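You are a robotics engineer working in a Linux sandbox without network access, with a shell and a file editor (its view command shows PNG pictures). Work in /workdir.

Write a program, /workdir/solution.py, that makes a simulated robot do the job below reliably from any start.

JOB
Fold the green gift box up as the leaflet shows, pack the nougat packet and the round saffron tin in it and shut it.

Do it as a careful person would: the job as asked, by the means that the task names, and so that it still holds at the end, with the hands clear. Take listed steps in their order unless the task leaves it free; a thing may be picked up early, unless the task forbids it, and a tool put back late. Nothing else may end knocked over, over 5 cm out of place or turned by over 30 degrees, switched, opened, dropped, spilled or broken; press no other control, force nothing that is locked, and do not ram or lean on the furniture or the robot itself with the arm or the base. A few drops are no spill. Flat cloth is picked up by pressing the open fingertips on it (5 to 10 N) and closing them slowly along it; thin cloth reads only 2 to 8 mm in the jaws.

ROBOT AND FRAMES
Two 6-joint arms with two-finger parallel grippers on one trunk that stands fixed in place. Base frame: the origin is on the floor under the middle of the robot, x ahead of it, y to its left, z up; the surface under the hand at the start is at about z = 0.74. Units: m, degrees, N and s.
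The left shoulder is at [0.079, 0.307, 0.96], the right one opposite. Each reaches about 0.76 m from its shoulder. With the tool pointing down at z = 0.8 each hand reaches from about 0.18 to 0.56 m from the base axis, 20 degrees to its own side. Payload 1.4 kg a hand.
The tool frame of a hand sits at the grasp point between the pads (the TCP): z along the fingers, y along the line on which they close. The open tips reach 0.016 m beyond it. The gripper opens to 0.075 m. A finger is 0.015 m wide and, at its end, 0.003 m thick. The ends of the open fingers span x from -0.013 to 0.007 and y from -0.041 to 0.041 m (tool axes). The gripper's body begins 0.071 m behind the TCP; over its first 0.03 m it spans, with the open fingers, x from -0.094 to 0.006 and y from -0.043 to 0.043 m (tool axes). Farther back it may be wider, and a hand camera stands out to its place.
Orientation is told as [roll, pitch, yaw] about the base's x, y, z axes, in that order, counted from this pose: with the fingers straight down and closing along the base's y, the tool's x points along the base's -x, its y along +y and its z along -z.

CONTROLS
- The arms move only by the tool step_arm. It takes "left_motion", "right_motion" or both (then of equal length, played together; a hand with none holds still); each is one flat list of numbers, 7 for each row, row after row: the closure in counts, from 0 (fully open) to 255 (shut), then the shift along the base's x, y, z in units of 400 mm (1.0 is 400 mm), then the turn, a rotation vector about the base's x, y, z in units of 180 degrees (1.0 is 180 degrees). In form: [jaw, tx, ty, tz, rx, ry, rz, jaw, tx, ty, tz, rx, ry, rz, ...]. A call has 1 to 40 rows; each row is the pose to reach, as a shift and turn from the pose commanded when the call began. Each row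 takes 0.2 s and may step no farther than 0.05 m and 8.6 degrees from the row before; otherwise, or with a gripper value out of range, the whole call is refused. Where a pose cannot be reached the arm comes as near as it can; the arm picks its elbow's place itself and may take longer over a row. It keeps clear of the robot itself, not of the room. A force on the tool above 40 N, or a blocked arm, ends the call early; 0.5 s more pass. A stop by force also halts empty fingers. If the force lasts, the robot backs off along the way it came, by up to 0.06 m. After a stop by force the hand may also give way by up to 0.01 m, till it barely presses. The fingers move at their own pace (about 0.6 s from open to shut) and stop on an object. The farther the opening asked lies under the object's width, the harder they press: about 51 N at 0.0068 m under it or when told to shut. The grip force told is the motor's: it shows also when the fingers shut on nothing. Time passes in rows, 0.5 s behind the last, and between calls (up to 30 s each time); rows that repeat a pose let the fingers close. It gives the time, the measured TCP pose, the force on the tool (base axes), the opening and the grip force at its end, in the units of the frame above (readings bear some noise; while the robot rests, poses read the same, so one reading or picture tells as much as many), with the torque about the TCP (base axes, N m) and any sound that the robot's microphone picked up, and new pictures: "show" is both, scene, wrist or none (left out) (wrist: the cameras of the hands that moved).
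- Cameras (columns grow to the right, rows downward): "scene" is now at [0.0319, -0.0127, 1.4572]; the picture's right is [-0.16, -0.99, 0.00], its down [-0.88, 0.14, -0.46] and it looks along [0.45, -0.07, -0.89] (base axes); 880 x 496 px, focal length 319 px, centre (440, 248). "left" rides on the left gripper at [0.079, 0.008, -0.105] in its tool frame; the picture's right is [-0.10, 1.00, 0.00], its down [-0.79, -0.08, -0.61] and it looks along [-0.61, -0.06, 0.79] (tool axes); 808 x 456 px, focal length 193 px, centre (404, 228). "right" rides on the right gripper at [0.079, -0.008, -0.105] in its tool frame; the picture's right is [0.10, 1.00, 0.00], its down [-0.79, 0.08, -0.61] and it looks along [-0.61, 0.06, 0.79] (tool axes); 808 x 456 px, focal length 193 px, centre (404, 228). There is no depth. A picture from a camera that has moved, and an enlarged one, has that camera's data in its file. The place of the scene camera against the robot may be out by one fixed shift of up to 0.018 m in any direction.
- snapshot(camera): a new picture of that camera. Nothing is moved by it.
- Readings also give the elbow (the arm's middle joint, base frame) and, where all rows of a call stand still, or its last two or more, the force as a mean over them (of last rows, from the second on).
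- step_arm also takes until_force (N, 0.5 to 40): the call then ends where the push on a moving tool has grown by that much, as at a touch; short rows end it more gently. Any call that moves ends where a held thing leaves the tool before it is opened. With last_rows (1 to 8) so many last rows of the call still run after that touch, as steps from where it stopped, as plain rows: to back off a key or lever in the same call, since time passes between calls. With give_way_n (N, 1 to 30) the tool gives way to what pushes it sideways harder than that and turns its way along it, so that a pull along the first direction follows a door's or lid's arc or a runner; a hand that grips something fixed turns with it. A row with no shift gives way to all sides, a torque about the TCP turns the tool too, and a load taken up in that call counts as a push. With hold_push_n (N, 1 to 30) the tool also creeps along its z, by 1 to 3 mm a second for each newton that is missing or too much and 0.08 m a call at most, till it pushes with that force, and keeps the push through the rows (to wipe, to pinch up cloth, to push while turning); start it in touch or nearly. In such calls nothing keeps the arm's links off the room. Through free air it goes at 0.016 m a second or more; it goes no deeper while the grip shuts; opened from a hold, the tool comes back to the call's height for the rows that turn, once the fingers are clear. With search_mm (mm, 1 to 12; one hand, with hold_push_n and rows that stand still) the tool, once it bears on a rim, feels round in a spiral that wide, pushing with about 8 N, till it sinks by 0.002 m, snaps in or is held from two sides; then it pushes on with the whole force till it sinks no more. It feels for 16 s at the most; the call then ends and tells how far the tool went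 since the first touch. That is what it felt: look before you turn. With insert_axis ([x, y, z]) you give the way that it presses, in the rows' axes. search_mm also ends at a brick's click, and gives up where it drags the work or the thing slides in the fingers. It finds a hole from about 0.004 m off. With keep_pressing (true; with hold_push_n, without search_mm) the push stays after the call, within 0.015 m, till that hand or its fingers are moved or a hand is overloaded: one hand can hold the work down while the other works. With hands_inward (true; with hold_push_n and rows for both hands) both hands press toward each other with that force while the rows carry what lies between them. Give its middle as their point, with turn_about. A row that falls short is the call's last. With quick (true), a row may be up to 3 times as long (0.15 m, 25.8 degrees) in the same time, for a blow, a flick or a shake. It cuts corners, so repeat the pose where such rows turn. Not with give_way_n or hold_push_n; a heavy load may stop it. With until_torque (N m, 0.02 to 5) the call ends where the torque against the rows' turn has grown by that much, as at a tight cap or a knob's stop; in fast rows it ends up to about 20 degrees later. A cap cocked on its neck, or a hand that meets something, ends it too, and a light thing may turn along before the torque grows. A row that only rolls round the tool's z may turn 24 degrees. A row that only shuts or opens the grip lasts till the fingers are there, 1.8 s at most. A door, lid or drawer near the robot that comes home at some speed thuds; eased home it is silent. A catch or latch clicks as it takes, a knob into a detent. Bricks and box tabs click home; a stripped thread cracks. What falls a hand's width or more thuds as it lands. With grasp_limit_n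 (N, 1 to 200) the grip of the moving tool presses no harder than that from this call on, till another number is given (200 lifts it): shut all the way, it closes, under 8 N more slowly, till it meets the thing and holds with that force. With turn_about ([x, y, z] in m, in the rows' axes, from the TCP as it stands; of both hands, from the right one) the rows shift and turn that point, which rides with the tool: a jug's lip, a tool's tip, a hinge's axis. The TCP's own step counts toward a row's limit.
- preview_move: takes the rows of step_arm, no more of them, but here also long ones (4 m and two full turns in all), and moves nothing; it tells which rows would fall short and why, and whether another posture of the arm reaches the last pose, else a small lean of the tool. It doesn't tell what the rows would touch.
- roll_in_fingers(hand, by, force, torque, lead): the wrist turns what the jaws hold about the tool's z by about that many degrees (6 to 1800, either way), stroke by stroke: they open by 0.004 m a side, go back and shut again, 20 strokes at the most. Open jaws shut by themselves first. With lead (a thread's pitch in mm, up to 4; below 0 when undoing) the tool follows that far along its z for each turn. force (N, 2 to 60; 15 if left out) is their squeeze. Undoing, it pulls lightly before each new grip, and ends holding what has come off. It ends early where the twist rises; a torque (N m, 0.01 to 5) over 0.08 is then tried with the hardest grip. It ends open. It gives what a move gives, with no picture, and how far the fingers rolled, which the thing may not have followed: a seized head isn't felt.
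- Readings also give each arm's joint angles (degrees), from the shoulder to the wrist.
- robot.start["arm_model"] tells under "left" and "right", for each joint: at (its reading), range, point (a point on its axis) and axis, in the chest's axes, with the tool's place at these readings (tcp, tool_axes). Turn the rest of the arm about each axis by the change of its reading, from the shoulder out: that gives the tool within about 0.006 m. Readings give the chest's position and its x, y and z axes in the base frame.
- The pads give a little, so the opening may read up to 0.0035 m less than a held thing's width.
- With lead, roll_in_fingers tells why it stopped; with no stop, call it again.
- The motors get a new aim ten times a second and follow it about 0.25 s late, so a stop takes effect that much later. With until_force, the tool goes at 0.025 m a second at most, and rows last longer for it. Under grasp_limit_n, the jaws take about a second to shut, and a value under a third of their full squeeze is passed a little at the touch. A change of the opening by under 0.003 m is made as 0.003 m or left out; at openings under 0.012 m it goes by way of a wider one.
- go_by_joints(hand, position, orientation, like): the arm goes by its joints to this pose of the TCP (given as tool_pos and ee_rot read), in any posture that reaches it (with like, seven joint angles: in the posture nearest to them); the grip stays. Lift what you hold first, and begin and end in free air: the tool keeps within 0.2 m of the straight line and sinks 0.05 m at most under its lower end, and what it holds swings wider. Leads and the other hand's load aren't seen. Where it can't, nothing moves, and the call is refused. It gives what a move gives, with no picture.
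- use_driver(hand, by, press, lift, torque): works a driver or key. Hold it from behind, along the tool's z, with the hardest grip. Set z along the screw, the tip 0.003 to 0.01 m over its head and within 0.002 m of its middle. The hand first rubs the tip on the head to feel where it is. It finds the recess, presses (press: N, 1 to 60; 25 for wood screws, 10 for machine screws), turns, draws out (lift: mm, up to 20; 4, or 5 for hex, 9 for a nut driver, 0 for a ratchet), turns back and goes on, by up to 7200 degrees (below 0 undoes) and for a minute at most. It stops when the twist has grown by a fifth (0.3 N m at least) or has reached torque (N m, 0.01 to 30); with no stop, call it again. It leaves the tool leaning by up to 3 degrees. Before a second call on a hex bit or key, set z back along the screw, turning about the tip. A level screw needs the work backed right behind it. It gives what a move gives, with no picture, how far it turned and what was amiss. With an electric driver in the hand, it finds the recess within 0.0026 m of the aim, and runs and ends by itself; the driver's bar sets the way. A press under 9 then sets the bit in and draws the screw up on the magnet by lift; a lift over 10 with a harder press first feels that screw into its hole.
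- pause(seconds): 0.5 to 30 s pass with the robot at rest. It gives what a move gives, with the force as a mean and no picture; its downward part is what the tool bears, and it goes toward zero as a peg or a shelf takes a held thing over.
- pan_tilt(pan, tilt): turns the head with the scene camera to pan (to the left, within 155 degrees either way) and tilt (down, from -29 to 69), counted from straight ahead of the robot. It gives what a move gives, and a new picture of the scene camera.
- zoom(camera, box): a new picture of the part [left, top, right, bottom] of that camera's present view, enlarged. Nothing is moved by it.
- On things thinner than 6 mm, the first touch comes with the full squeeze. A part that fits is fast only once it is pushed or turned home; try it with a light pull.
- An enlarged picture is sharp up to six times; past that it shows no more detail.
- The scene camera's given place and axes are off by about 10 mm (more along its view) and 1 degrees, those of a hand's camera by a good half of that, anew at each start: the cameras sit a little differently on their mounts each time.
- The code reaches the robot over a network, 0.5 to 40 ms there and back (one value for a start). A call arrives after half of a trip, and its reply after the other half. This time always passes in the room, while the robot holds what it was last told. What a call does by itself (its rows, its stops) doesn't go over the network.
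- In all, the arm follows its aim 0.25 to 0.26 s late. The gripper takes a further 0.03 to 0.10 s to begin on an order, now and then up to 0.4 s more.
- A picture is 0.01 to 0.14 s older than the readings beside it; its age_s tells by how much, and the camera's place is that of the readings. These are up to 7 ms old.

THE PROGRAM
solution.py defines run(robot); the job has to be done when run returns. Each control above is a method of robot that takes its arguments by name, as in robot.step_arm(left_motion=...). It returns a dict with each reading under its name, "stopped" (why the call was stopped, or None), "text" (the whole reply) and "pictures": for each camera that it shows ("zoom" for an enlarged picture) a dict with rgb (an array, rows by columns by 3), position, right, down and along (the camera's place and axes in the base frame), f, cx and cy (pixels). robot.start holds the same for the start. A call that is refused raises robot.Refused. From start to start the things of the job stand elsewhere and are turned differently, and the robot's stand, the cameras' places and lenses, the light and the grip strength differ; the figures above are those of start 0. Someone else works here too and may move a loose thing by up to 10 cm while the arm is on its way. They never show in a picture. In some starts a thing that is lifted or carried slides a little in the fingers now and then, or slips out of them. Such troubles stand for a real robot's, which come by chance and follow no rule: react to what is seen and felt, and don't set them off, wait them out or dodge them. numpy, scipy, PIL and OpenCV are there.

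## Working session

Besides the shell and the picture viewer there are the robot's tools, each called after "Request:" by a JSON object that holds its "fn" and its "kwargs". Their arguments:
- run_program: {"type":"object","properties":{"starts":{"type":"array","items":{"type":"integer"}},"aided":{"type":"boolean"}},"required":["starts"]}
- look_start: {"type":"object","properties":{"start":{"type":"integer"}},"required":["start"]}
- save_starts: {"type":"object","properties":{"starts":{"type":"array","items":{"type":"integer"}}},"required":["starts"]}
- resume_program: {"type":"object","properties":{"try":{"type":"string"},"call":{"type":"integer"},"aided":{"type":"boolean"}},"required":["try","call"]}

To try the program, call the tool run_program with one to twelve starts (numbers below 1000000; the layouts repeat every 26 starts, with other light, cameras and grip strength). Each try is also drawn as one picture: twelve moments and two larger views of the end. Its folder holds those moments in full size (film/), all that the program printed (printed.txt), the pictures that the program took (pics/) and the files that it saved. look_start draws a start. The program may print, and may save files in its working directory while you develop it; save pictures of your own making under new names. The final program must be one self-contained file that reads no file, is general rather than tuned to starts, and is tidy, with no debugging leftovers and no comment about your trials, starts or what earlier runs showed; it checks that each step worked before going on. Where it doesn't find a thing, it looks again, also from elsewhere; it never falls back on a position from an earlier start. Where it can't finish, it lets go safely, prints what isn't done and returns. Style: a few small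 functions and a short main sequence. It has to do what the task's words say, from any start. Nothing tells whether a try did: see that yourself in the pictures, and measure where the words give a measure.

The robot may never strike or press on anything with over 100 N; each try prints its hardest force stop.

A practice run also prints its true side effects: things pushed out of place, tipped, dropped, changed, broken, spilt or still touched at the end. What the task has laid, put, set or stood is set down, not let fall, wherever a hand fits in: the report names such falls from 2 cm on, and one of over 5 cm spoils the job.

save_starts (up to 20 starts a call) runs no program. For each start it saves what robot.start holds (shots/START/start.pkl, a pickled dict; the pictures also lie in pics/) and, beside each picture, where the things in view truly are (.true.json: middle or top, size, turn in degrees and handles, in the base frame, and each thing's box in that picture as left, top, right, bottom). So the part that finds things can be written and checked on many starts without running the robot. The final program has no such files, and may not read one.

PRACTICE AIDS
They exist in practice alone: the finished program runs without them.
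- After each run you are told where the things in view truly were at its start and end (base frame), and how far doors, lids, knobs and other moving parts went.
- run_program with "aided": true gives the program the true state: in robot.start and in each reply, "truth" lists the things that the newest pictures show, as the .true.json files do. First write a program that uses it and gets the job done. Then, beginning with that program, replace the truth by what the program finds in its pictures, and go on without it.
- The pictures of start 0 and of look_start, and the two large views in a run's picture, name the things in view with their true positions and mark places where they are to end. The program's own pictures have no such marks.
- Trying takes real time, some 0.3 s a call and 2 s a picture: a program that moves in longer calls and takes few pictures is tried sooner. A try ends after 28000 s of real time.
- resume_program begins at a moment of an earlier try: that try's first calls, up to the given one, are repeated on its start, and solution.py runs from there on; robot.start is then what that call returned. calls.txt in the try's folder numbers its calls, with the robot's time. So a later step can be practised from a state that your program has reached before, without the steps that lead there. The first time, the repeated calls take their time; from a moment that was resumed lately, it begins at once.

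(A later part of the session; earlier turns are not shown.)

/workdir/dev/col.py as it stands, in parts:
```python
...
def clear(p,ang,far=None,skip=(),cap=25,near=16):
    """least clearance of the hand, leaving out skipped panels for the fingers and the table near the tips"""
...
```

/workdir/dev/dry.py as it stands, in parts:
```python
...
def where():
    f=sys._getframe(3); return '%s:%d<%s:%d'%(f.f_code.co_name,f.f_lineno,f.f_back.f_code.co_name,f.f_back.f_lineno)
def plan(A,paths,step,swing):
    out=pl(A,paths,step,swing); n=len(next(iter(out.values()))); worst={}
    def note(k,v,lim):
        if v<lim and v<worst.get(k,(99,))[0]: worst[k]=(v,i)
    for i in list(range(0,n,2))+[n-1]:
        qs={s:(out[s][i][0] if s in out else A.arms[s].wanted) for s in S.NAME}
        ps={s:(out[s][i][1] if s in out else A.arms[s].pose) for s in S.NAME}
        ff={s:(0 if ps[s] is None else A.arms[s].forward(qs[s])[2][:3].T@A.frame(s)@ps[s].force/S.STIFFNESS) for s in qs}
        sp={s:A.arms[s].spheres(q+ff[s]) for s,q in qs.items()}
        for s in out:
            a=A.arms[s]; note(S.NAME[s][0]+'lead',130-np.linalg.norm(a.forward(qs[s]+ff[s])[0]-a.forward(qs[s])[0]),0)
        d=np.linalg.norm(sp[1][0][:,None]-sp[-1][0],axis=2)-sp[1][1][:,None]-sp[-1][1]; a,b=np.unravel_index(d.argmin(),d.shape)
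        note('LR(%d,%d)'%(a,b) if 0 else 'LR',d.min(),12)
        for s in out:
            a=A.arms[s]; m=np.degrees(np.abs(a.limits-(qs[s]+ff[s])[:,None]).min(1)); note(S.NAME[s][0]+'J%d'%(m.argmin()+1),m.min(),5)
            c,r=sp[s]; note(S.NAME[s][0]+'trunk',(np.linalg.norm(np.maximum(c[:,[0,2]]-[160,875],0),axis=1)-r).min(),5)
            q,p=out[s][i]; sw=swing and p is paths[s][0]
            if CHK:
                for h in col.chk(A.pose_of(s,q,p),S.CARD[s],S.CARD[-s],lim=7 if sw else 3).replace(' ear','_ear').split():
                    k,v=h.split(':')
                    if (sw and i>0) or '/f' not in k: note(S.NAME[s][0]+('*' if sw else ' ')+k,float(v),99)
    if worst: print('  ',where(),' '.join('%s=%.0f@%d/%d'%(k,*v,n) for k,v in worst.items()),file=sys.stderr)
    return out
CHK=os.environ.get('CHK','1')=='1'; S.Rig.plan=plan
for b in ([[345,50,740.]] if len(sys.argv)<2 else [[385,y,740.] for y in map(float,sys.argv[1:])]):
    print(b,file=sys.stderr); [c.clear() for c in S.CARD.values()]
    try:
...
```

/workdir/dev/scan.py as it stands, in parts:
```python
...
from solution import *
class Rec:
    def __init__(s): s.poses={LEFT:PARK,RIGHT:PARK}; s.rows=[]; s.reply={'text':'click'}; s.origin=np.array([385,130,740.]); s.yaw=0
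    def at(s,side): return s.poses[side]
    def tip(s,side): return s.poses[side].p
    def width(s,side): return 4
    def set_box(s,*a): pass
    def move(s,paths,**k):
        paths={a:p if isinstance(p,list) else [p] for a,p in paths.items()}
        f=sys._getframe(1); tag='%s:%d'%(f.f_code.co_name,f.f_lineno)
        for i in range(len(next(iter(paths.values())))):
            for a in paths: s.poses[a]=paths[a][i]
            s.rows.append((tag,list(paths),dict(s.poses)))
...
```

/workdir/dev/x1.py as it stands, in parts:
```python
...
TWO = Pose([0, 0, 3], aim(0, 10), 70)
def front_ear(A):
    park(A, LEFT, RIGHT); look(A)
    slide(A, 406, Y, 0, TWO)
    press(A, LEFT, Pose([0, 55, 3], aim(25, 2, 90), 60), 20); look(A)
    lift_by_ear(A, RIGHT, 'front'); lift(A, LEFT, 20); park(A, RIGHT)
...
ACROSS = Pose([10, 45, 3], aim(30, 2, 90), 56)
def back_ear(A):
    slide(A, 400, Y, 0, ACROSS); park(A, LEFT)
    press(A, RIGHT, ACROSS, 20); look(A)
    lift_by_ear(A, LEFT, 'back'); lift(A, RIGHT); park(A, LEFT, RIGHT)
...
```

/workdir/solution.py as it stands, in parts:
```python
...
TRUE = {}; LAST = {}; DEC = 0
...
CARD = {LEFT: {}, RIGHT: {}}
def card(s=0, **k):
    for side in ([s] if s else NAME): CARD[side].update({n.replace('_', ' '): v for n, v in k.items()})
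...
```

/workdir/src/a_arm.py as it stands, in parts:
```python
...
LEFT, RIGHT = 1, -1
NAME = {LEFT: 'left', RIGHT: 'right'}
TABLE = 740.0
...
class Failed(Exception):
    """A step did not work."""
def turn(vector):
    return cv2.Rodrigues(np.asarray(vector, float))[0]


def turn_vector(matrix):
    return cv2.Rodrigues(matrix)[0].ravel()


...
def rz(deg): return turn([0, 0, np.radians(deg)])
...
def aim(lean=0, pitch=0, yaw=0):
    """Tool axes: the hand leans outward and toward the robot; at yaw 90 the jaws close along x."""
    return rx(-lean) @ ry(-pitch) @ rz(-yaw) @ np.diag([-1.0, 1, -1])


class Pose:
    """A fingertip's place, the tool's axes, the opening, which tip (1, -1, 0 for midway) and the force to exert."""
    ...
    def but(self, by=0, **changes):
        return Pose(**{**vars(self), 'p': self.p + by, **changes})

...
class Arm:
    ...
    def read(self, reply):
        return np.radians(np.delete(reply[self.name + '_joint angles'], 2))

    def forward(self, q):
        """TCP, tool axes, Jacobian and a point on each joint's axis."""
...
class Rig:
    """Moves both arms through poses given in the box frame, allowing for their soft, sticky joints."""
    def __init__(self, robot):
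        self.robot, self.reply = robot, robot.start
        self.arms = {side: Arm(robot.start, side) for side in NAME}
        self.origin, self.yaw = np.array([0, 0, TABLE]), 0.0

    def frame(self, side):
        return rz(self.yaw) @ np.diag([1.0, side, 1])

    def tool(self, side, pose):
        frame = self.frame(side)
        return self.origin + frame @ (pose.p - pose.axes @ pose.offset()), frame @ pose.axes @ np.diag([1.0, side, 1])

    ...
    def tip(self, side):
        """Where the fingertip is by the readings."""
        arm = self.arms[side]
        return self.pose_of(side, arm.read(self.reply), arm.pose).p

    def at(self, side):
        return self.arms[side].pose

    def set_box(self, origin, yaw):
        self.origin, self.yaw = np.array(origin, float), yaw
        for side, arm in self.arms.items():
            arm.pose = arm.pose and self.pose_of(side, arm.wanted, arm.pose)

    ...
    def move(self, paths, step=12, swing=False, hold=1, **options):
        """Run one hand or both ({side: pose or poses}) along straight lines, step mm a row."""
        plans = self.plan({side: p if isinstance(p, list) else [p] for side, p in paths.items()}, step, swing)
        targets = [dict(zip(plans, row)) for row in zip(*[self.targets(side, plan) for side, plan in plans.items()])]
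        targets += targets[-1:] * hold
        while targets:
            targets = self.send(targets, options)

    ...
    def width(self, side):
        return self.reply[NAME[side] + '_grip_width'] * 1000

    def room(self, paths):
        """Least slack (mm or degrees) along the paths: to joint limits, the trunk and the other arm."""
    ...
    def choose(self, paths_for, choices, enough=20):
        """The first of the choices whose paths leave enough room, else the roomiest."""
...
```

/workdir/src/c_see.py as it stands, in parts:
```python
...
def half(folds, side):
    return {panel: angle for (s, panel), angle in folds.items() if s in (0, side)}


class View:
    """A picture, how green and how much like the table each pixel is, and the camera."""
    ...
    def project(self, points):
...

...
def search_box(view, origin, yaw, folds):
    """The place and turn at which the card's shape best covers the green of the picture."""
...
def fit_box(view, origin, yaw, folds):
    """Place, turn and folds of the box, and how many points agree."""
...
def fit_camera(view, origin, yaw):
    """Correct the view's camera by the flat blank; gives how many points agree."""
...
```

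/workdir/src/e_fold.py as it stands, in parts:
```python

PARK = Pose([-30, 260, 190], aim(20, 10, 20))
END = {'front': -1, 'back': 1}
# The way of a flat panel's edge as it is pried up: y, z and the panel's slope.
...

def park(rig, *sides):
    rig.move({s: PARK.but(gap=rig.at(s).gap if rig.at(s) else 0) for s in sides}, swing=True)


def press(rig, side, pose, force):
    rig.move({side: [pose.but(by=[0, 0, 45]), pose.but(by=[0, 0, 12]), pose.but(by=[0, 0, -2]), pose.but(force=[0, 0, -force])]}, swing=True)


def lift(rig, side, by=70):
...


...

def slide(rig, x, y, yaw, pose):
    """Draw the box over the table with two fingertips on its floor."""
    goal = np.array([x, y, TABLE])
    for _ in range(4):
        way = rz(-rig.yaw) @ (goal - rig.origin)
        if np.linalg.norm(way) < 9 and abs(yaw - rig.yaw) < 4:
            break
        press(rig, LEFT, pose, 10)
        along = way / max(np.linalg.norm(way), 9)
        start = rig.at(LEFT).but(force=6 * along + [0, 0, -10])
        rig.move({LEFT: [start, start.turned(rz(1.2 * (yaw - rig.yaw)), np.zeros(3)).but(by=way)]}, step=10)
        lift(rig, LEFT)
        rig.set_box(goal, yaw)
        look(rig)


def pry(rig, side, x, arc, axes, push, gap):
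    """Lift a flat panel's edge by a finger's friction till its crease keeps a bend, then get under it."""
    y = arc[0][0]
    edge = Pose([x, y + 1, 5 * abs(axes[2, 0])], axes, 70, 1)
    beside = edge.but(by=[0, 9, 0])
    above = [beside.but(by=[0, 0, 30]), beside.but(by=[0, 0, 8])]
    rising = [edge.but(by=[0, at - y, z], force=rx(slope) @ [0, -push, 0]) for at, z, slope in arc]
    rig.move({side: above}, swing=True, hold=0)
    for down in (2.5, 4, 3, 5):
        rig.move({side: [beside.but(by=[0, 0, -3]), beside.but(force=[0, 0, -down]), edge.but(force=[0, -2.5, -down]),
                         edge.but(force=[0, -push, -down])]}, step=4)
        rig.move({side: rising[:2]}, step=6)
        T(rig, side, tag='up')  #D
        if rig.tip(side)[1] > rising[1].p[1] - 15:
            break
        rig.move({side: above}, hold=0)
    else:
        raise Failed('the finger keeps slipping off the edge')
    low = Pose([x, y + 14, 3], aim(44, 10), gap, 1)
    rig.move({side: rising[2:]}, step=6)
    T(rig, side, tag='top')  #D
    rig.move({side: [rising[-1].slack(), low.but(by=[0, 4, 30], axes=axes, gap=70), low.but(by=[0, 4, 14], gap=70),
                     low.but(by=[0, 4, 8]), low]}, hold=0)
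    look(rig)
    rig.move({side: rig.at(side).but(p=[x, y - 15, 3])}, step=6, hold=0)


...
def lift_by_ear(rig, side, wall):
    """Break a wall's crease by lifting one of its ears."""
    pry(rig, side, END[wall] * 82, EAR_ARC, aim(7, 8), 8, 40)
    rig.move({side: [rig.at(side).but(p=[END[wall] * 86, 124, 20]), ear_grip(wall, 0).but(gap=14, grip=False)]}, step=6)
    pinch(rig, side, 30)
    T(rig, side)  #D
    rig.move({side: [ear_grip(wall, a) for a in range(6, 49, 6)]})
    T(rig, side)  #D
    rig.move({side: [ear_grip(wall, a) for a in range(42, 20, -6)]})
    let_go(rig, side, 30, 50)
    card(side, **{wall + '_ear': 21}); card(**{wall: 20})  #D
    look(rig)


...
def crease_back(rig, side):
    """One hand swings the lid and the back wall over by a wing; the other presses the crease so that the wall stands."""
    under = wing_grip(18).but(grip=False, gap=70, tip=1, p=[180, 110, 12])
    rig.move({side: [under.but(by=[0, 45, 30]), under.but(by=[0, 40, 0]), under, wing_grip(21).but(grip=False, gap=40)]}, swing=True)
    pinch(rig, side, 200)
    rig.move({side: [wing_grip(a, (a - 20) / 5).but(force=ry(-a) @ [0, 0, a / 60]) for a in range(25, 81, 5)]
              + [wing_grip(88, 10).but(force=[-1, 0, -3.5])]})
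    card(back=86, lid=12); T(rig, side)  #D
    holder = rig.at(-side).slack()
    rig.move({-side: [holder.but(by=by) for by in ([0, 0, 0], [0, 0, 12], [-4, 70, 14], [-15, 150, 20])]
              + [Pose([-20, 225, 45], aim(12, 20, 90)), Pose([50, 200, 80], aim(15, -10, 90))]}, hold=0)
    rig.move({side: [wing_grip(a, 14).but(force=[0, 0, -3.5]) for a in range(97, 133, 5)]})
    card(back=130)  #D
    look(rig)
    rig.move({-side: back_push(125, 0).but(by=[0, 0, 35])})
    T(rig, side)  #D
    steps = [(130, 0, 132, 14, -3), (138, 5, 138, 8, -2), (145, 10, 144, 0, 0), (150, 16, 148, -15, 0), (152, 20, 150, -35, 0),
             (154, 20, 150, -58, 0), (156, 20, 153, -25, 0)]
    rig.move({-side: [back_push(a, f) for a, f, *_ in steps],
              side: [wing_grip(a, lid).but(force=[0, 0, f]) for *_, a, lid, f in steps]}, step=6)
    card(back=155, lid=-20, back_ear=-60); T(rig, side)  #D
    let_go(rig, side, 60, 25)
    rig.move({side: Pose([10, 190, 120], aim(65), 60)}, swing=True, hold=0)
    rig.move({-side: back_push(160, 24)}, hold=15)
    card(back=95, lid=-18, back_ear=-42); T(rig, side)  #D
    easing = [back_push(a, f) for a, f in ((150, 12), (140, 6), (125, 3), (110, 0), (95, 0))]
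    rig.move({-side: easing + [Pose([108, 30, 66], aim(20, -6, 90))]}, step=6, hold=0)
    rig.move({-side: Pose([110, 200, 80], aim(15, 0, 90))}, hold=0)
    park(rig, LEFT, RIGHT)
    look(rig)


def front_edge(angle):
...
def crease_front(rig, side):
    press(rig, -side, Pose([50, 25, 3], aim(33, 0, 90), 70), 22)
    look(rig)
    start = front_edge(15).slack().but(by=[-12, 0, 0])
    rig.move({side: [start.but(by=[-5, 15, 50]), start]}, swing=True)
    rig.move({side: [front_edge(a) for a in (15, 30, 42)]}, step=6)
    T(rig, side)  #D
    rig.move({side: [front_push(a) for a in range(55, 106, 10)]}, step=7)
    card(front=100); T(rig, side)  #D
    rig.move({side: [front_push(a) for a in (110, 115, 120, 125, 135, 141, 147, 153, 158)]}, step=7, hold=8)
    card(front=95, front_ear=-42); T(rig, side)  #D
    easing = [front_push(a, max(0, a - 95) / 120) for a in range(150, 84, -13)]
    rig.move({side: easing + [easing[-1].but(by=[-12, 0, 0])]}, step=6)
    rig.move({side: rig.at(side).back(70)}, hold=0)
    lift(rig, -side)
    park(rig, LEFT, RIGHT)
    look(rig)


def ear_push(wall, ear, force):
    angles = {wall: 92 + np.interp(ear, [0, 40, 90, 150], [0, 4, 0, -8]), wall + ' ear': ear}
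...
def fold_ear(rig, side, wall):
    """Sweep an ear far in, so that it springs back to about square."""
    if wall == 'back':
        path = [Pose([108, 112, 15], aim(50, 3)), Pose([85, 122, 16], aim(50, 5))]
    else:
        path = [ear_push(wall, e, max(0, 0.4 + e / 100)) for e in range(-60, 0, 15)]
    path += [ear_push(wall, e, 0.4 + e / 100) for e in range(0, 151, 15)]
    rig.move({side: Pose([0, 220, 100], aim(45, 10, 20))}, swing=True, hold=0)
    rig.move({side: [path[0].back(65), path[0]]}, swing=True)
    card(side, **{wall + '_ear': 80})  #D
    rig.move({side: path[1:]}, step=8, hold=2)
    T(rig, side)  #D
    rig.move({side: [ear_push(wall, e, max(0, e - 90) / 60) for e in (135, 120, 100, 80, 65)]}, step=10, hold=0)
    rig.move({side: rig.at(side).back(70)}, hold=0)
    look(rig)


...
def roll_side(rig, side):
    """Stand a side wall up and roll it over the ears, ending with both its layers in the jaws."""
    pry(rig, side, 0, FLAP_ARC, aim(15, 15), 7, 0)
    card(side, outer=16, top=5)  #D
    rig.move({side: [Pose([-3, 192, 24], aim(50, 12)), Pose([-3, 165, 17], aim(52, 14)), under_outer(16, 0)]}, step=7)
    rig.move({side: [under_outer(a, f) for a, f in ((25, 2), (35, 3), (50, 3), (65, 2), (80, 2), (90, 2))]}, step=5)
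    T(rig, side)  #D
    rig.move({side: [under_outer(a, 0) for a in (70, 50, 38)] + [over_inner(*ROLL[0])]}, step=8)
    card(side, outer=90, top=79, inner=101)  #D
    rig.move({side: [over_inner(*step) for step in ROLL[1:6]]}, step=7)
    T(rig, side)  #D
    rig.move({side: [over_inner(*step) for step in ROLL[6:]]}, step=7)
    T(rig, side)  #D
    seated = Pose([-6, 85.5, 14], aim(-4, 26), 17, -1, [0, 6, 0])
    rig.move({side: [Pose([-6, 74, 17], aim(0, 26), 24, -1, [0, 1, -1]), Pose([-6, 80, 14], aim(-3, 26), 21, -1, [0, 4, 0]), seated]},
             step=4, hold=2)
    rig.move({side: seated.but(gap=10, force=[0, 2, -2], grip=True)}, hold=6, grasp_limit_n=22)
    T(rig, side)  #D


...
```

```bash
cd /workdir; cat > src/d_find.py <<'E'


# Hand poses (fingertip, then lean, pitch and yaw) from which a hand's camera sees the flat blank.
VIEWS = [(-60, 60, 130, 10, 0, 0), (0, 90, 130, 25, 5, 80), (-30, 30, 130, 20, 20, 40), (0, 0, 110, 50, -10, -30),
         (-20, 20, 110, 50, 30, -30), (-40, 160, 110, 65, 25, -20), (-100, 160, 110, 0, 20, -30), (-40, 80, 70, -10, 10, -30),
         (80, 180, 90, -10, 30, 90), (-20, 40, 70, 20, 30, 120), (40, 100, 110, 40, 25, 110), (60, 120, 90, 40, -10, 90),
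         (30, 90, 70, 30, -5, 70)]
PARK = Pose([-30, 260, 190], aim(20, 10, 20))


def park(rig, *sides):
    rig.move({s: PARK.but(gap=rig.at(s).gap if rig.at(s) else 0) for s in sides}, swing=True)


def glance(rig, place, width):
    """An enlarged picture of the scene camera."""
    middle, size = rig.scene.project(place), rig.scene.f * width / np.array([1660, 2945])
    reply = rig.robot.zoom(camera='scene', box=[int(v) for v in (*(middle - size), *(middle + size))])
    return View(reply['pictures']['zoom'], (rig.scene.place, rig.scene.axes))


def starts_for(rig, view):
    return (rig.origin, rig.yaw), search_box(view, rig.origin, rig.yaw, rig.folds)


def look(rig, view=None):
    """Measure where the box is and how it is folded."""
    view = view or glance(rig, rig.origin + [75, 0, 0], 780)
    count, origin, yaw, folds = max((fit_box(view, *start, rig.folds) for start in starts_for(rig, view)), key=lambda fit: fit[0])
    LOOKED(rig, view, count, origin, yaw, folds)  #D
    if count < 50:
        raise Failed('the box is not to be seen')
    rig.set_box(origin, yaw)
    rig.folds = folds
    return view


def camera_on_blank(rig, view):
    """How many points agree, and the camera's place and axes in the frame of the flat blank."""
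    fits, given = [], (view.place, view.axes)
    for origin, yaw in starts_for(rig, view):
        view.place, view.axes = given
        fits.append((fit_camera(view, origin, yaw), rz(-yaw) @ (view.place - origin), rz(-yaw) @ view.axes))
    return max(fits, key=lambda fit: fit[0])


def shoot(rig, side, where):
    """The joint readings, the camera's nominal mount and its true place over the blank, or None."""
    arm = rig.arms[side]
    rig.move({side: Pose(where[:3], aim(*where[3:]), 0)}, swing=True, hold=2, show='wrist')
    view, q = View(rig.reply['pictures'][arm.name]), arm.read(rig.reply)
    tcp, rot = arm.forward(q)[:2]
    shift, tilt = rot.T @ (view.place - tcp), rot.T @ view.axes
    tcp, rot = arm.forward(q + arm.error)[:2]
    view.place, view.axes = tcp + rot @ shift, rot @ tilt
    count, place, axes = camera_on_blank(rig, view)
    LOG('shot', NAME[side], where, count)  #D
    return (side, q, shift, tilt, place, axes) if count > 110 else None


def fit_arms(rig, shots):
    """Find the errors of the joints and camera mounts, and the blank's true place, that explain the shots."""
    spread = np.r_[20, 20, 1.5, np.tile(np.r_[[0.045] * 6, [5] * 3, [0.01] * 3], 2)]

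    def unpack(x):
        x = x * spread
        return rig.origin + [*x[:2], 0], rig.yaw + x[2], {LEFT: x[3:15], RIGHT: x[15:]}

    def misses(x):
        (origin, yaw, errors), out = unpack(x), [x]
        for side, q, shift, tilt, place, axes in shots:
            tcp, rot = rig.arms[side].forward(q + errors[side][:6])[:2]
            out += [tcp + rot @ (shift + errors[side][6:9]) - origin - rz(yaw) @ place,
                    230 * turn_vector(rot @ turn(errors[side][9:]) @ tilt @ (rz(yaw) @ axes).T)]
        return np.concatenate(out)
    fit = least_squares(misses, np.zeros(len(spread)), loss='soft_l1', f_scale=2)
    origin, yaw, errors = unpack(fit.x)
    for side, arm in rig.arms.items():
        arm.error = errors[side][:6]
        LOG('cal', NAME[side], np.degrees(arm.error), errors[side][6:9], np.degrees(errors[side][9:]))  #D
    LOG('res', np.sqrt((fit.fun[27:].reshape(-1, 6) ** 2).mean(0)), np.abs(fit.fun[27:].reshape(-1, 6)).max(1))  #D
    pickle.dump(shots, open('shots%d.pkl' % len(shots), 'wb'))  #D
    rig.set_box(origin, yaw)


def calibrate(rig, sides, views):
    """Learn the arms' errors and the scene camera's place from the flat blank, which must lie still meanwhile."""
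    look(rig)
    for _ in range(3):
        before, shots = rig.origin, []
        for side in sides:
            shots += filter(None, [shoot(rig, side, where) for where in views])
            park(rig, side)
        view = look(rig)
        if np.linalg.norm(rig.origin - before) < 2 and len(shots) > 0.6 * len(sides) * len(views):
            break
    else:
        raise Failed('the hands cannot get a steady view of the blank')
    _, place, axes = camera_on_blank(rig, view)
    fit_arms(rig, shots)
    rig.scene.place, rig.scene.axes = rig.origin + rz(rig.yaw) @ place, rz(rig.yaw) @ axes


def find_blank(rig):
    park(rig, LEFT, RIGHT)
    for pan in (0, 25, -25):
        rig.scene = View(rig.robot.pan_tilt(pan=pan, tilt=62)['pictures']['scene'])
        with contextlib.suppress(Failed):
            look(rig, rig.scene)
            return
    raise Failed('the blank is not to be seen')
E
python3 - <<'E'
s=open('/workdir/src/a_arm.py').read()
s=s.replace("self.origin, self.yaw = np.array([0, 0, TABLE]), 0.0","self.origin, self.yaw, self.folds, self.scene = np.array([370, 130, TABLE]), 0.0, {}, None")
s=s.replace("""    def tool(self, side, pose):""","""    def expect(self, side=0, **angles):
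        \"\"\"Note the angles at which creases should now stand; side 0 is for those in the middle.\"\"\"
        self.folds.update({(side, panel.replace('_', ' ')): angle for panel, angle in angles.items()})

    def tool(self, side, pose):""")
open('/workdir/src/a_arm.py','w').write(s)
s=open('/workdir/src/e_fold.py').read()
s=s.replace("PARK = Pose([-30, 260, 190], aim(20, 10, 20))\n","\n")
s=s.replace("""def park(rig, *sides):
    rig.move({s: PARK.but(gap=rig.at(s).gap if rig.at(s) else 0) for s in sides}, swing=True)


""","")
open('/workdir/src/e_fold.py','w').write(s)
E
cat > dev/h.py <<'E'


# ---- development harness
import pickle, os, sys, traceback, time
np.set_printoptions(precision=1, suppress=True, linewidth=220)
OUT = []; TRUE = {}; LAST = {}; DRY = False
def LOG(*a):
    if not DRY: open('log.txt', 'a').write(' '.join(map(str, a)) + '\n')
class Count:
    def __init__(s, r): s.r = r; s.n = 0; s.start = r.start; s.Refused = getattr(r, 'Refused', KeyError); s.last = None
    def __getattr__(s, k):
        def f(**a):
            s.n += 1; s.last = r = getattr(s.r, k)(**a)
            ex = [l for l in r['text'].split('\n') if not l.startswith(('clock', 'left_', 'right_', 'chest', 'head', 'left joints', 'right joints', 'stops so far'))]
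            if ex and k in ('step_arm', 'pause'): LOG('  !%d' % s.n, str(ex)[:160])
            return r
        return f
def I(v): return '(' + ','.join('%d' % round(x) for x in v) + ')'
def key(name):
    w = name.split()[3:]; s = {'left': 1, 'right': -1}.get(w[0], 0); w = ' '.join(w[1:] if s else w)
    return s, {'front wall': 'front', 'back wall': 'back', 'tuck flap': 'tuck', 'outer wall': 'outer', 'wall top': 'top', 'inner wall': 'inner', 'lid wing': 'wing'}.get(w, w)
def short(k): return {1: 'L', -1: 'R', 0: ''}[k[0]] + {'front': 'FW', 'back': 'BW', 'lid': 'LID', 'tuck': 'TK', 'front ear': 'fe', 'back ear': 'be', 'outer': 'ow', 'top': 'tp', 'inner': 'iw', 'wing': 'wg'}[k[1]]
def news(A, origin, yaw, folds={}):
    o = []; r = A.robot.last
    for t in r.get('truth') or []:
        TRUE[t['name']] = t
        if t['name'] == 'green gift box':
            d = np.array(t['centre']) * 1000 - origin - [0, 0, 1]; dy = t['yaw'] + 90 - yaw
            if np.abs(d).max() > 1.6 or abs(dy) > 1 or t['tilt']: o.append('box%s%.0f' % (I(d), dy) + (' tilt %s' % t['tilt'] if t['tilt'] else ''))
        elif 'now' in t and t['name'].startswith('green'):
            k = key(t['name']); bad = k in folds and abs(folds[k] - t['now']) > 6
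            if abs(t['now'] - LAST.get(k, 0)) > 2.5 or bad: LAST[k] = t['now']; o.append(short(k) + '=%.0f' % t['now'] + ('[%.0f]' % folds[k] if bad else ''))
    return ' '.join(sorted(o))
def tips(A): return ' '.join('%s%s w%.0f' % (NAME[s][0], I(A.tip(s) - A.at(s).p), A.width(s)) for s in NAME if A.at(s) and abs(A.at(s).p[1]) < 245)
def T(A, cam=None, tag=''):
    if DRY: return
    o = ''
    if PEEK and 'truth' in A.robot.start: A.robot.snapshot(camera=NAME.get(cam, 'scene')); o = news(A, A.origin, A.yaw)
    f = sys._getframe(1); LOG('T%d' % A.robot.n, f.f_code.co_name, tag, o, '|', tips(A))
PEEK = True
def LOOKED(A, view, count, origin, yaw, folds):
    f = sys._getframe(2)
    LOG('L%d' % A.robot.n, f.f_code.co_name, 'n%d' % count, 'moved%s%.0f' % (I((origin - A.origin)[:2]), yaw - A.yaw), news(A, origin, yaw, folds), '|', tips(A))
    p = next(iter(A.robot.last['pictures'].values()))
    pickle.dump(dict(pic={**p, 'rgb': cv2.imencode('.png', p['rgb'])[1]}, cam=(view.place, view.axes), before=(A.origin, A.yaw, dict(A.folds)), after=(origin, yaw, folds), truth=A.robot.last.get('truth'), where=f.f_code.co_name), open('look%03d.pkl' % A.robot.n, 'wb'))
def pack(o):
    if type(o).__name__ in ('Arm', 'Pose', 'View'): return ('@', type(o).__name__, pack({k: v for k, v in vars(o).items() if k not in ('rgb', 'green', 'bare')}))
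    if isinstance(o, dict): return {k: pack(v) for k, v in o.items()}
    return o
def unpack(o):
    if isinstance(o, tuple) and len(o) == 3 and isinstance(o[0], str) and o[0] == '@':
        x = object.__new__(globals()[o[1]]); vars(x).update(unpack(o[2])); return x
    if isinstance(o, dict): return {k: unpack(v) for k, v in o.items()}
    return o
def stages(robot, todo, resume=None):
    if resume:
        d = unpack(pickle.load(open('/workdir/runs/%s/%s.pkl' % resume, 'rb')))
        A = object.__new__(Rig); A.robot = Count(robot); A.reply = robot.start; A.robot.n = d.pop('n'); vars(A).update(d)
    else: A = Rig(Count(robot))
    if DRY: A.origin = np.array(robot.BOX)
    t0 = time.time()
    for f in todo:
        try: f(A)
        except Failed as e:
            m = 'FAILED %s: %s %s' % (f.__name__, str(e)[:110], ['%s:%d' % (f.name, f.lineno) for f in traceback.extract_tb(e.__traceback__)][1:-1])
            if DRY: print(m, file=sys.stderr); park(A, LEFT, RIGHT); continue
            print(m); LOG(m); return
        if not DRY: pickle.dump(pack({**{k: v for k, v in vars(A).items() if k not in ('robot', 'reply')}, 'n': A.robot.n}), open(f.__name__ + '.pkl', 'wb'))
        LOG('==', f.__name__, A.robot.n, '%.0fs' % (time.time() - t0))
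    print('done')
E
cat > b.sh <<'E'
#!/bin/bash
cd /workdir; cat src/a_arm.py src/b_card.py src/c_see.py src/d_find.py dev/h.py src/e_fold.py dev/x1.py > solution.py; python3 -m py_compile solution.py
E
python3 - <<'E'
import re
s=open('/workdir/src/e_fold.py').read()
s=s.replace("""    card(side, **{wall + '_ear': 21}); card(**{wall: 20})  #D
""","""    rig.expect(side, **{wall + '_ear': 23})
    rig.expect(**{wall: 19})
""")
s=s.replace("    card(back=86, lid=12); T(rig, side)  #D\n","    rig.expect(back=86, lid=12)\n    T(rig, side)  #D\n")
s=s.replace("    card(back=130)  #D\n","    rig.expect(back=134, lid=10)\n    rig.expect(side, wing=-18)\n    rig.expect(-side, back_ear=0)\n")
s=s.replace("    card(back=155, lid=-20, back_ear=-60); T(rig, side)  #D\n","    T(rig, side)  #D\n")
s=s.replace("    card(back=95, lid=-18, back_ear=-42); T(rig, side)  #D\n","    T(rig, side)  #D\n")
s=s.replace("""    rig.move({-side: Pose([110, 200, 80], aim(15, 0, 90))}, hold=0)
""","""    rig.move({-side: Pose([110, 200, 80], aim(15, 0, 90))}, hold=0)
    rig.expect(back=93, lid=-18)
    rig.expect(side, back_ear=-40, wing=-4)
    rig.expect(-side, back_ear=-40)
""")
s=s.replace("    card(front=100); T(rig, side)  #D\n","    T(rig, side)  #D\n").replace("    card(front=95, front_ear=-42); T(rig, side)  #D\n","    T(rig, side)  #D\n")
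s=s.replace("""    lift(rig, -side)
    park(rig, LEFT, RIGHT)
    look(rig)


def ear_push""","""    rig.expect(front=92)
    for s in NAME:
        rig.expect(s, front_ear=-40)
    lift(rig, -side)
    park(rig, LEFT, RIGHT)
    look(rig)


def ear_push""")
s=s.replace("    card(side, **{wall + '_ear': 80})  #D\n","    rig.expect(side, **{wall + '_ear': 82})\n")
s=s.replace("    card(side, outer=16, top=5)  #D\n","").replace("    card(side, outer=90, top=79, inner=101)  #D\n","    rig.expect(side, outer=90, top=80, inner=100, front_ear=90, back_ear=90)\n")
s=s.replace("""def pry(rig, side, x, arc, axes, push, gap):""","""def pry(rig, side, x, arc, axes, push, gap, **bend):""").replace("""low.but(by=[0, 4, 8]), low]}, hold=0)
    look(rig)""","""low.but(by=[0, 4, 8]), low]}, hold=0)
    rig.expect(side, **bend)
    look(rig)""").replace("EAR_ARC, aim(7, 8), 8, 40)","EAR_ARC, aim(7, 8), 8, 40, **{wall + '_ear': 12})").replace("FLAP_ARC, aim(15, 15), 7, 0)","FLAP_ARC, aim(15, 15), 7, 0, top=14)")
open('/workdir/src/e_fold.py','w').write(s)
print(re.findall('.*card\(.*',s))
s=open('/workdir/dev/x1.py').read()
s=s[:s.index('ALL =')]
s=s.replace("""    park(A, LEFT, RIGHT); look(A)
    slide(A, 406, Y, 0, TWO)
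""","")
s+='''def setup(A):
    find_blank(A); calibrate(A, [LEFT], VIEWS[:3])
    for i, w in enumerate((400, 260)):
        v = glance(A, np.array([430, -260, 750.]), 780) if i == 0 else glance(A, np.array([t for t in A.robot.last.get('truth') or [] if t['name'] == 'nougat packet'][0]['centre']) * 1000, 400) if not DRY else 0
        if not DRY: pickle.dump(dict(pic=A.robot.last['pictures']['zoom'], cam=(v.place, v.axes), truth=A.robot.last.get('truth')), open('board%d.pkl' % i, 'wb'))
    slide(A, 406, max(Y, A.origin[1] - 60), 0, TWO); park(A, LEFT)
    calibrate(A, [LEFT, RIGHT], VIEWS[1:]); look(A)
ALL = [setup, front_ear, front, back_ear, back, ears, right, left]
def run(robot):
    stages(robot, ALL[:1])
'''
open('/workdir/dev/x1.py','w').write(s)
s=open('/workdir/dev/dry.py').read()
s=s.replace("S.CARD[s],S.CARD[-s]","S.half(A.folds,s),S.half(A.folds,-s)").replace("; [c.clear() for c in S.CARD.values()]","")
s=s.replace("CHK=os.environ","""S.look=S.glance=lambda *a,**k:None
def cal(A,sides,views):
    for s in sides:
        for w in views: A.move({s:S.Pose(w[:3],S.aim(*w[3:]))},swing=True)
        S.park(A,s)
S.calibrate=cal; S.find_blank=lambda A:S.park(A,1,-1)
CHK=os.environ""").replace("[[385,y,740.] for y in map(float,sys.argv[1:])]","[[*([385]*(',' not in a)),*map(float,a.split(',')),740.] for a in sys.argv[1:]]")
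open('/workdir/dev/dry.py','w').write(s)
E
./b.sh; python3 dev/dry.py 295,50 445,50 445,250 295,150 345,200 395,250 2>&1 | head -70
```

```text
[]
[295.0, 50.0, 740.0]
   press:664<slide:689 ltrunk=-24@29/30
   slide:692<setup:953 ltrunk=-19@0/17
ok
[445.0, 50.0, 740.0]
ok
[445.0, 250.0, 740.0]
   park:471<<lambda>:39 lJ4=1@12/13
   cal:37<setup:949 lJ4=3@0/12
   park:471<cal:38 lJ4=1@15/16
   press:664<slide:689 lJ4=4@0/26
   cal:37<setup:954 lJ4=3@17/18
FAILED setup: the right hand cannot reach [-40.  80.  70.] ['setup:954', 'cal:37', 'move:242', 'plan:12', 'plan:189']
ok
[295.0, 150.0, 740.0]
   press:664<slide:689 ltrunk=-24@31/32
   slide:692<setup:953 ltrunk=-14@0/15
ok
[345.0, 200.0, 740.0]
ok
[395.0, 250.0, 740.0]
   cal:37<setup:954 lJ4=3@17/18
FAILED setup: the right hand cannot reach [-40.  80.  70.] ['setup:954', 'cal:37', 'move:242', 'plan:12', 'plan:189']
ok<stdin>:39: SyntaxWarning: invalid escape sequence '\('
```

```bash
cd /workdir; python3 - <<'E'
s=open('/workdir/src/d_find.py').read()
s=s.replace("""PARK = Pose([-30, 260, 190], aim(20, 10, 20))


def park(rig, *sides):
    rig.move({s: PARK.but(gap=rig.at(s).gap if rig.at(s) else 0) for s in sides}, swing=True)
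""","""PARK = {LEFT: [350, 400, 930], RIGHT: [350, -160, 930]}


def park(rig, *sides):
    rig.move({s: rig.in_room(s, PARK[s], aim(20, 10, 20), rig.at(s).gap if rig.at(s) else 0) for s in sides}, swing=True)
""")
s=s.replace("""    arm = rig.arms[side]
    rig.move({side: Pose(where[:3], aim(*where[3:]), 0)}, swing=True, hold=2, show='wrist')
""","""    arm, pose = rig.arms[side], Pose(where[:3], aim(*where[3:]))
    if rig.room({side: [pose]}) < 8:
        return None
    rig.move({side: pose}, swing=True, hold=2, show='wrist')
""")
open('/workdir/src/d_find.py','w').write(s)
s=open('/workdir/src/a_arm.py').read()
s=s.replace("""    def tool(self, side, pose):""","""    def in_room(self, side, place, axes, gap=0):
        \"\"\"The pose for a place in the base frame.\"\"\"
        return Pose(self.frame(side).T @ (place - self.origin), rz(-side * self.yaw) @ axes, gap)

    def tool(self, side, pose):""")
open('/workdir/src/a_arm.py','w').write(s)
s=open('/workdir/src/e_fold.py').read()
s=s.replace("def slide(rig, x, y, yaw, pose):","def slide(rig, x, y, yaw=0):")
s=s.replace("""        press(rig, LEFT, pose, 10)
""","""        holds = [Pose([10, across, 3], aim(lean, 2, 90), 56) for across, lean in ((30, 28), (10, 24), (-10, 20), (-20, 10))]
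        press(rig, LEFT, rig.choose(lambda hold: {LEFT: [hold, hold.but(by=way), hold.but(by=[0, 0, 70])]}, holds), 10)
""").replace("""        lift(rig, LEFT)
        rig.set_box(goal, yaw)
""","""        rig.set_box(goal, yaw)
        lift(rig, LEFT)
        park(rig, LEFT)
""")
open('/workdir/src/e_fold.py','w').write(s)
s=open('/workdir/dev/x1.py').read()
s=s.replace(", 0, TWO); park(A, LEFT)",")").replace(", 0, ACROSS); park(A, LEFT)",")")
open('/workdir/dev/x1.py','w').write(s)
s=open('/workdir/dev/scan.py').read()
s=s.replace("class Rec:","PARK=Pose([-30, 260, 190], aim(20, 10, 20))\nclass Rec:\n    def expect(s,*a,**k): pass\n    def in_room(s,*a): return PARK")
open('/workdir/dev/scan.py','w').write(s)
E
./b.sh; python3 dev/dry.py 295,50 445,50 445,250 295,150 345,200 395,250 2>&1 | head -70
```

```text
[295.0, 50.0, 740.0]
ok
[445.0, 50.0, 740.0]
ok
[445.0, 250.0, 740.0]
   cal:37<setup:962 lJ4=3@17/18
FAILED setup: the right hand cannot reach [-40.  80.  70.] ['setup:962', 'cal:37', 'move:246', 'plan:12', 'plan:193']
ok
[295.0, 150.0, 740.0]
ok
[345.0, 200.0, 740.0]
ok
[395.0, 250.0, 740.0]
   cal:37<setup:962 lJ4=3@17/18
FAILED setup: the right hand cannot reach [-40.  80.  70.] ['setup:962', 'cal:37', 'move:246', 'plan:12', 'plan:193']
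ok
```

Request:
{"fn": "run_program", "kwargs": {"starts": [4,8,15], "aided": true}}

```text
start 4: the program ran to its end; ended at 184 s after 59 calls; force stops 0; side effects: none; picture: runs/110_start4/film.png
truly, at the start (base frame, m): green gift box middle [0.295, 0.1, 0.741], turned -90.0 degrees; nougat packet middle [0.39, -0.328, 0.756], turned -135.0 degrees; green gift box inside top [0.299, 0.1, 0.743], turned -90.0 degrees; round saffron tin middle [0.325, -0.262, 0.756], turned -135.0 degrees; green gift box front wall middle [0.209, 0.1, 0.741], turned to 0.0 degrees (shut 90.0, open 0.0); green gift box right outer wall middle [0.295, -0.023, 0.741], turned to -0.0 degrees (shut 90.0, open 0.0); green gift box right front ear middle [0.21, -0.015, 0.741], turned to -0.0 degrees (shut 90.0, open 0.0); green gift box back wall middle [0.381, 0.1, 0.741], turned to -0.0 degrees (shut 90.0, open 0.0); green gift box right wall top middle [0.295, -0.056, 0.741], turned to 0.0 degrees (shut 90.0, open 0.0); green gift box left front ear middle [0.21, 0.215, 0.741], turned to -0.0 degrees (shut 90.0, open 0.0); green gift box left outer wall middle [0.295, 0.223, 0.741], turned to -0.0 degrees (shut 90.0, open 0.0); green gift box right back ear middle [0.38, -0.015, 0.741], turned to 0.0 degrees (shut 90.0, open 0.0); green gift box right inner wall middle [0.295, -0.088, 0.741], turned to 0.0 degrees (shut 90.0, open 0.0); green gift box left back ear middle [0.38, 0.215, 0.741], turned to 0.0 degrees (shut 90.0, open 0.0); green gift box left wall top middle [0.295, 0.256, 0.741], turned to 0.0 degrees (shut 90.0, open 0.0); green gift box lid middle [0.466, 0.1, 0.741], turned to -0.0 degrees (shut 90.0, open 0.0)
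truly, at the end (base frame, m): green gift box middle [0.4, 0.125, 0.742], turned -94.0 degrees; nougat packet middle [0.39, -0.328, 0.756], turned -135.0 degrees; green gift box inside top [0.404, 0.124, 0.743], turned -94.0 degrees; round saffron tin middle [0.325, -0.262, 0.756], turned -135.0 degrees; green gift box left inner wall middle [0.414, 0.312, 0.742], turned to -0.0 degrees (shut 90.0, open 0.0); green gift box right inner wall middle [0.386, -0.063, 0.742], turned to 0.0 degrees (shut 90.0, open 0.0); green gift box left wall top middle [0.411, 0.28, 0.742], turned to -0.0 degrees (shut 90.0, open 0.0); sweets board middle [0.356, -0.294, 0.744], turned -135.0 degrees; green gift box right wall top middle [0.388, -0.031, 0.742], turned to 0.0 degrees (shut 90.0, open 0.0); green gift box left front ear middle [0.324, 0.245, 0.742], turned to 0.0 degrees (shut 90.0, open 0.0); green gift box left outer wall middle [0.409, 0.247, 0.742], turned to 0.0 degrees (shut 90.0, open 0.0); green gift box right outer wall middle [0.391, 0.002, 0.742], turned to 0.1 degrees (shut 90.0, open 0.0); green gift box right front ear middle [0.307, 0.016, 0.742], turned to 0.0 degrees (shut 90.0, open 0.0); green gift box right back ear middle [0.476, 0.004, 0.742], turned to 0.1 degrees (shut 90.0, open 0.0); green gift box left back ear middle [0.493, 0.233, 0.742], turned to 0.1 degrees (shut 90.0, open 0.0); green gift box front wall middle [0.314, 0.131, 0.742], turned to 0.1 degrees (shut 90.0, open 0.0)
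truly, parts that move: green gift box front wall turns from 90 (shut) to 0 (open) degrees: 0 at the start, 0 to 0.1 on the way, 0.1 at the end; green gift box right outer wall turns from 90 (shut) to 0 (open) degrees: -0 at the start, -0 to 0.1 on the way, 0.1 at the end; green gift box right front ear turns from 90 (shut) to 0 (open) degrees: -0 at the start, -0 to -0 on the way, 0 at the end; green gift box back wall turns from 90 (shut) to 0 (open) degrees: -0 at the start, -0 to -0 on the way, 0 at the end; green gift box right wall top turns from 90 (shut) to 0 (open) degrees: 0 at the start, 0 to 0 on the way, 0 at the end; green gift box left front ear turns from 90 (shut) to 0 (open) degrees: -0 at the start, -0 to -0 on the way, 0 at the end; green gift box left outer wall turns from 90 (shut) to 0 (open) degrees: -0 at the start, -0 to -0 on the way, 0 at the end; green gift box right back ear turns from 90 (shut) to 0 (open) degrees: 0 at the start, 0 to 0.1 on the way, 0.1 at the end
done

start 8: the program ran to its end; ended at 153 s after 49 calls; force stops 0; side effects: none; picture: runs/110_start8/film.png
truly, at the start (base frame, m): green gift box middle [0.445, 0.2, 0.741], turned -90.0 degrees; nougat packet middle [0.455, -0.159, 0.756], turned -31.0 degrees; green gift box inside top [0.449, 0.2, 0.743], turned -90.0 degrees; round saffron tin middle [0.407, -0.238, 0.756], turned -31.0 degrees; green gift box front wall middle [0.359, 0.2, 0.741], turned to 0.0 degrees (shut 90.0, open 0.0); green gift box left front ear middle [0.36, 0.315, 0.741], turned to -0.0 degrees (shut 90.0, open 0.0); green gift box left outer wall middle [0.445, 0.323, 0.741], turned to -0.0 degrees (shut 90.0, open 0.0); green gift box left wall top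 middle [0.445, 0.356, 0.741], turned to 0.0 degrees (shut 90.0, open 0.0); green gift box right front ear middle [0.36, 0.085, 0.741], turned to -0.0 degrees (shut 90.0, open 0.0); green gift box back wall middle [0.531, 0.2, 0.741], turned to -0.0 degrees (shut 90.0, open 0.0); green gift box left inner wall middle [0.445, 0.388, 0.741], turned to 0.0 degrees (shut 90.0, open 0.0); green gift box left back ear middle [0.53, 0.315, 0.741], turned to 0.0 degrees (shut 90.0, open 0.0); green gift box right outer wall middle [0.445, 0.077, 0.741], turned to -0.0 degrees (shut 90.0, open 0.0); green gift box right wall top middle [0.445, 0.044, 0.741], turned to 0.0 degrees (shut 90.0, open 0.0); green gift box right back ear middle [0.53, 0.085, 0.741], turned to 0.0 degrees (shut 90.0, open 0.0); green gift box right inner wall middle [0.445, 0.012, 0.741], turned to 0.0 degrees (shut 90.0, open 0.0)
truly, at the end (base frame, m): green gift box middle [0.419, 0.144, 0.742], turned -87.0 degrees; nougat packet middle [0.455, -0.159, 0.756], turned -31.0 degrees; green gift box inside top [0.423, 0.144, 0.743], turned -87.0 degrees; round saffron tin middle [0.407, -0.238, 0.756], turned -31.0 degrees; sweets board middle [0.431, -0.2, 0.744], turned -31.0 degrees; green gift box left inner wall middle [0.408, 0.332, 0.742], turned to -0.0 degrees (shut 90.0, open 0.0); green gift box left wall top middle [0.41, 0.299, 0.742], turned to -0.0 degrees (shut 90.0, open 0.0); green gift box right inner wall middle [0.43, -0.044, 0.742], turned to -0.0 degrees (shut 90.0, open 0.0); green gift box left outer wall middle [0.412, 0.267, 0.742], turned to 0.0 degrees (shut 90.0, open 0.0); green gift box left front ear middle [0.328, 0.253, 0.742], turned to 0.0 degrees (shut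 90.0, open 0.0); green gift box right wall top middle [0.428, -0.012, 0.742], turned to -0.0 degrees (shut 90.0, open 0.0); green gift box right front ear middle [0.341, 0.024, 0.742], turned to 0.0 degrees (shut 90.0, open 0.0); green gift box right outer wall middle [0.426, 0.021, 0.742], turned to 0.0 degrees (shut 90.0, open 0.0); green gift box left back ear middle [0.497, 0.264, 0.742], turned to 0.0 degrees (shut 90.0, open 0.0); green gift box right back ear middle [0.51, 0.034, 0.742], turned to 0.0 degrees (shut 90.0, open 0.0); green gift box front wall middle [0.333, 0.139, 0.742], turned to 0.0 degrees (shut 90.0, open 0.0)
truly, parts that move: green gift box front wall turns from 90 (shut) to 0 (open) degrees: 0 at the start, 0 to 0 on the way, 0 at the end; green gift box left front ear turns from 90 (shut) to 0 (open) degrees: -0 at the start, -0 to -0 on the way, 0 at the end; green gift box left outer wall turns from 90 (shut) to 0 (open) degrees: -0 at the start, -0 to -0 on the way, 0 at the end; green gift box left wall top turns from 90 (shut) to 0 (open) degrees: 0 at the start, 0 to 0 on the way, -0 at the end; green gift box right front ear turns from 90 (shut) to 0 (open) degrees: -0 at the start, -0 to -0 on the way, 0 at the end; green gift box back wall turns from 90 (shut) to 0 (open) degrees: -0 at the start, -0 to -0 on the way, -0 at the end; green gift box left inner wall turns from 90 (shut) to 0 (open) degrees: 0 at the start, 0 to 0 on the way, -0 at the end; green gift box left back ear turns from 90 (shut) to 0 (open) degrees: 0 at the start, 0 to 0 on the way, 0 at the end
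done

start 15: the program ran to its end; ended at 153 s after 49 calls; force stops 0; side effects: none; picture: runs/110_start15/film.png
truly, at the start (base frame, m): green gift box middle [0.445, 0.15, 0.741], turned -90.0 degrees; nougat packet middle [0.539, -0.248, 0.756], turned 72.0 degrees; green gift box inside top [0.449, 0.15, 0.743], turned -90.0 degrees; round saffron tin middle [0.627, -0.277, 0.756], turned 72.0 degrees; green gift box left front ear middle [0.36, 0.265, 0.741], turned to -0.0 degrees (shut 90.0, open 0.0); green gift box left inner wall middle [0.445, 0.338, 0.741], turned to 0.0 degrees (shut 90.0, open 0.0); green gift box left wall top middle [0.445, 0.306, 0.741], turned to 0.0 degrees (shut 90.0, open 0.0); green gift box left outer wall middle [0.445, 0.273, 0.741], turned to -0.0 degrees (shut 90.0, open 0.0); green gift box front wall middle [0.359, 0.15, 0.741], turned to 0.0 degrees (shut 90.0, open 0.0); green gift box left back ear middle [0.53, 0.265, 0.741], turned to 0.0 degrees (shut 90.0, open 0.0); sweets board middle [0.584, -0.263, 0.744], turned 72.0 degrees
truly, at the end (base frame, m): green gift box middle [0.4, 0.136, 0.742], turned -87.0 degrees; nougat packet middle [0.539, -0.248, 0.756], turned 72.0 degrees; green gift box inside top [0.404, 0.136, 0.743], turned -87.0 degrees; round saffron tin middle [0.627, -0.277, 0.756], turned 72.0 degrees; green gift box left inner wall middle [0.391, 0.324, 0.742], turned to -0.0 degrees (shut 90.0, open 0.0); green gift box right inner wall middle [0.408, -0.052, 0.742], turned to -0.0 degrees (shut 90.0, open 0.0); green gift box left wall top middle [0.393, 0.291, 0.742], turned to -0.0 degrees (shut 90.0, open 0.0); green gift box right wall top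 middle [0.407, -0.02, 0.742], turned to -0.0 degrees (shut 90.0, open 0.0); green gift box left outer wall middle [0.394, 0.259, 0.742], turned to 0.0 degrees (shut 90.0, open 0.0); green gift box left front ear middle [0.31, 0.246, 0.742], turned to 0.0 degrees (shut 90.0, open 0.0); green gift box right front ear middle [0.32, 0.017, 0.742], turned to 0.0 degrees (shut 90.0, open 0.0); green gift box right outer wall middle [0.405, 0.013, 0.742], turned to 0.1 degrees (shut 90.0, open 0.0); green gift box left back ear middle [0.479, 0.254, 0.742], turned to 0.0 degrees (shut 90.0, open 0.0); green gift box right back ear middle [0.49, 0.025, 0.742], turned to 0.0 degrees (shut 90.0, open 0.0); sweets board middle [0.584, -0.263, 0.744], turned 72.0 degrees; green gift box front wall middle [0.314, 0.132, 0.742], turned to 0.0 degrees (shut 90.0, open 0.0)
truly, parts that move: green gift box left front ear turns from 90 (shut) to 0 (open) degrees: -0 at the start, -0 to -0 on the way, 0 at the end; green gift box left inner wall turns from 90 (shut) to 0 (open) degrees: 0 at the start, 0 to 0 on the way, -0 at the end; green gift box left wall top turns from 90 (shut) to 0 (open) degrees: 0 at the start, 0 to 0 on the way, -0 at the end; green gift box left outer wall turns from 90 (shut) to 0 (open) degrees: -0 at the start, -0 to -0 on the way, 0 at the end; green gift box front wall turns from 90 (shut) to 0 (open) degrees: 0 at the start, 0 to 0 on the way, 0 at the end; green gift box left back ear turns from 90 (shut) to 0 (open) degrees: 0 at the start, 0 to 0 on the way, 0 at the end; green gift box right inner wall turns from 90 (shut) to 0 (open) degrees: 0 at the start, 0 to 0 on the way, -0 at the end; green gift box right wall top turns from 90 (shut)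 to 0 (open) degrees: 0 at the start, 0 to 0 on the way, -0 at the end
done
```

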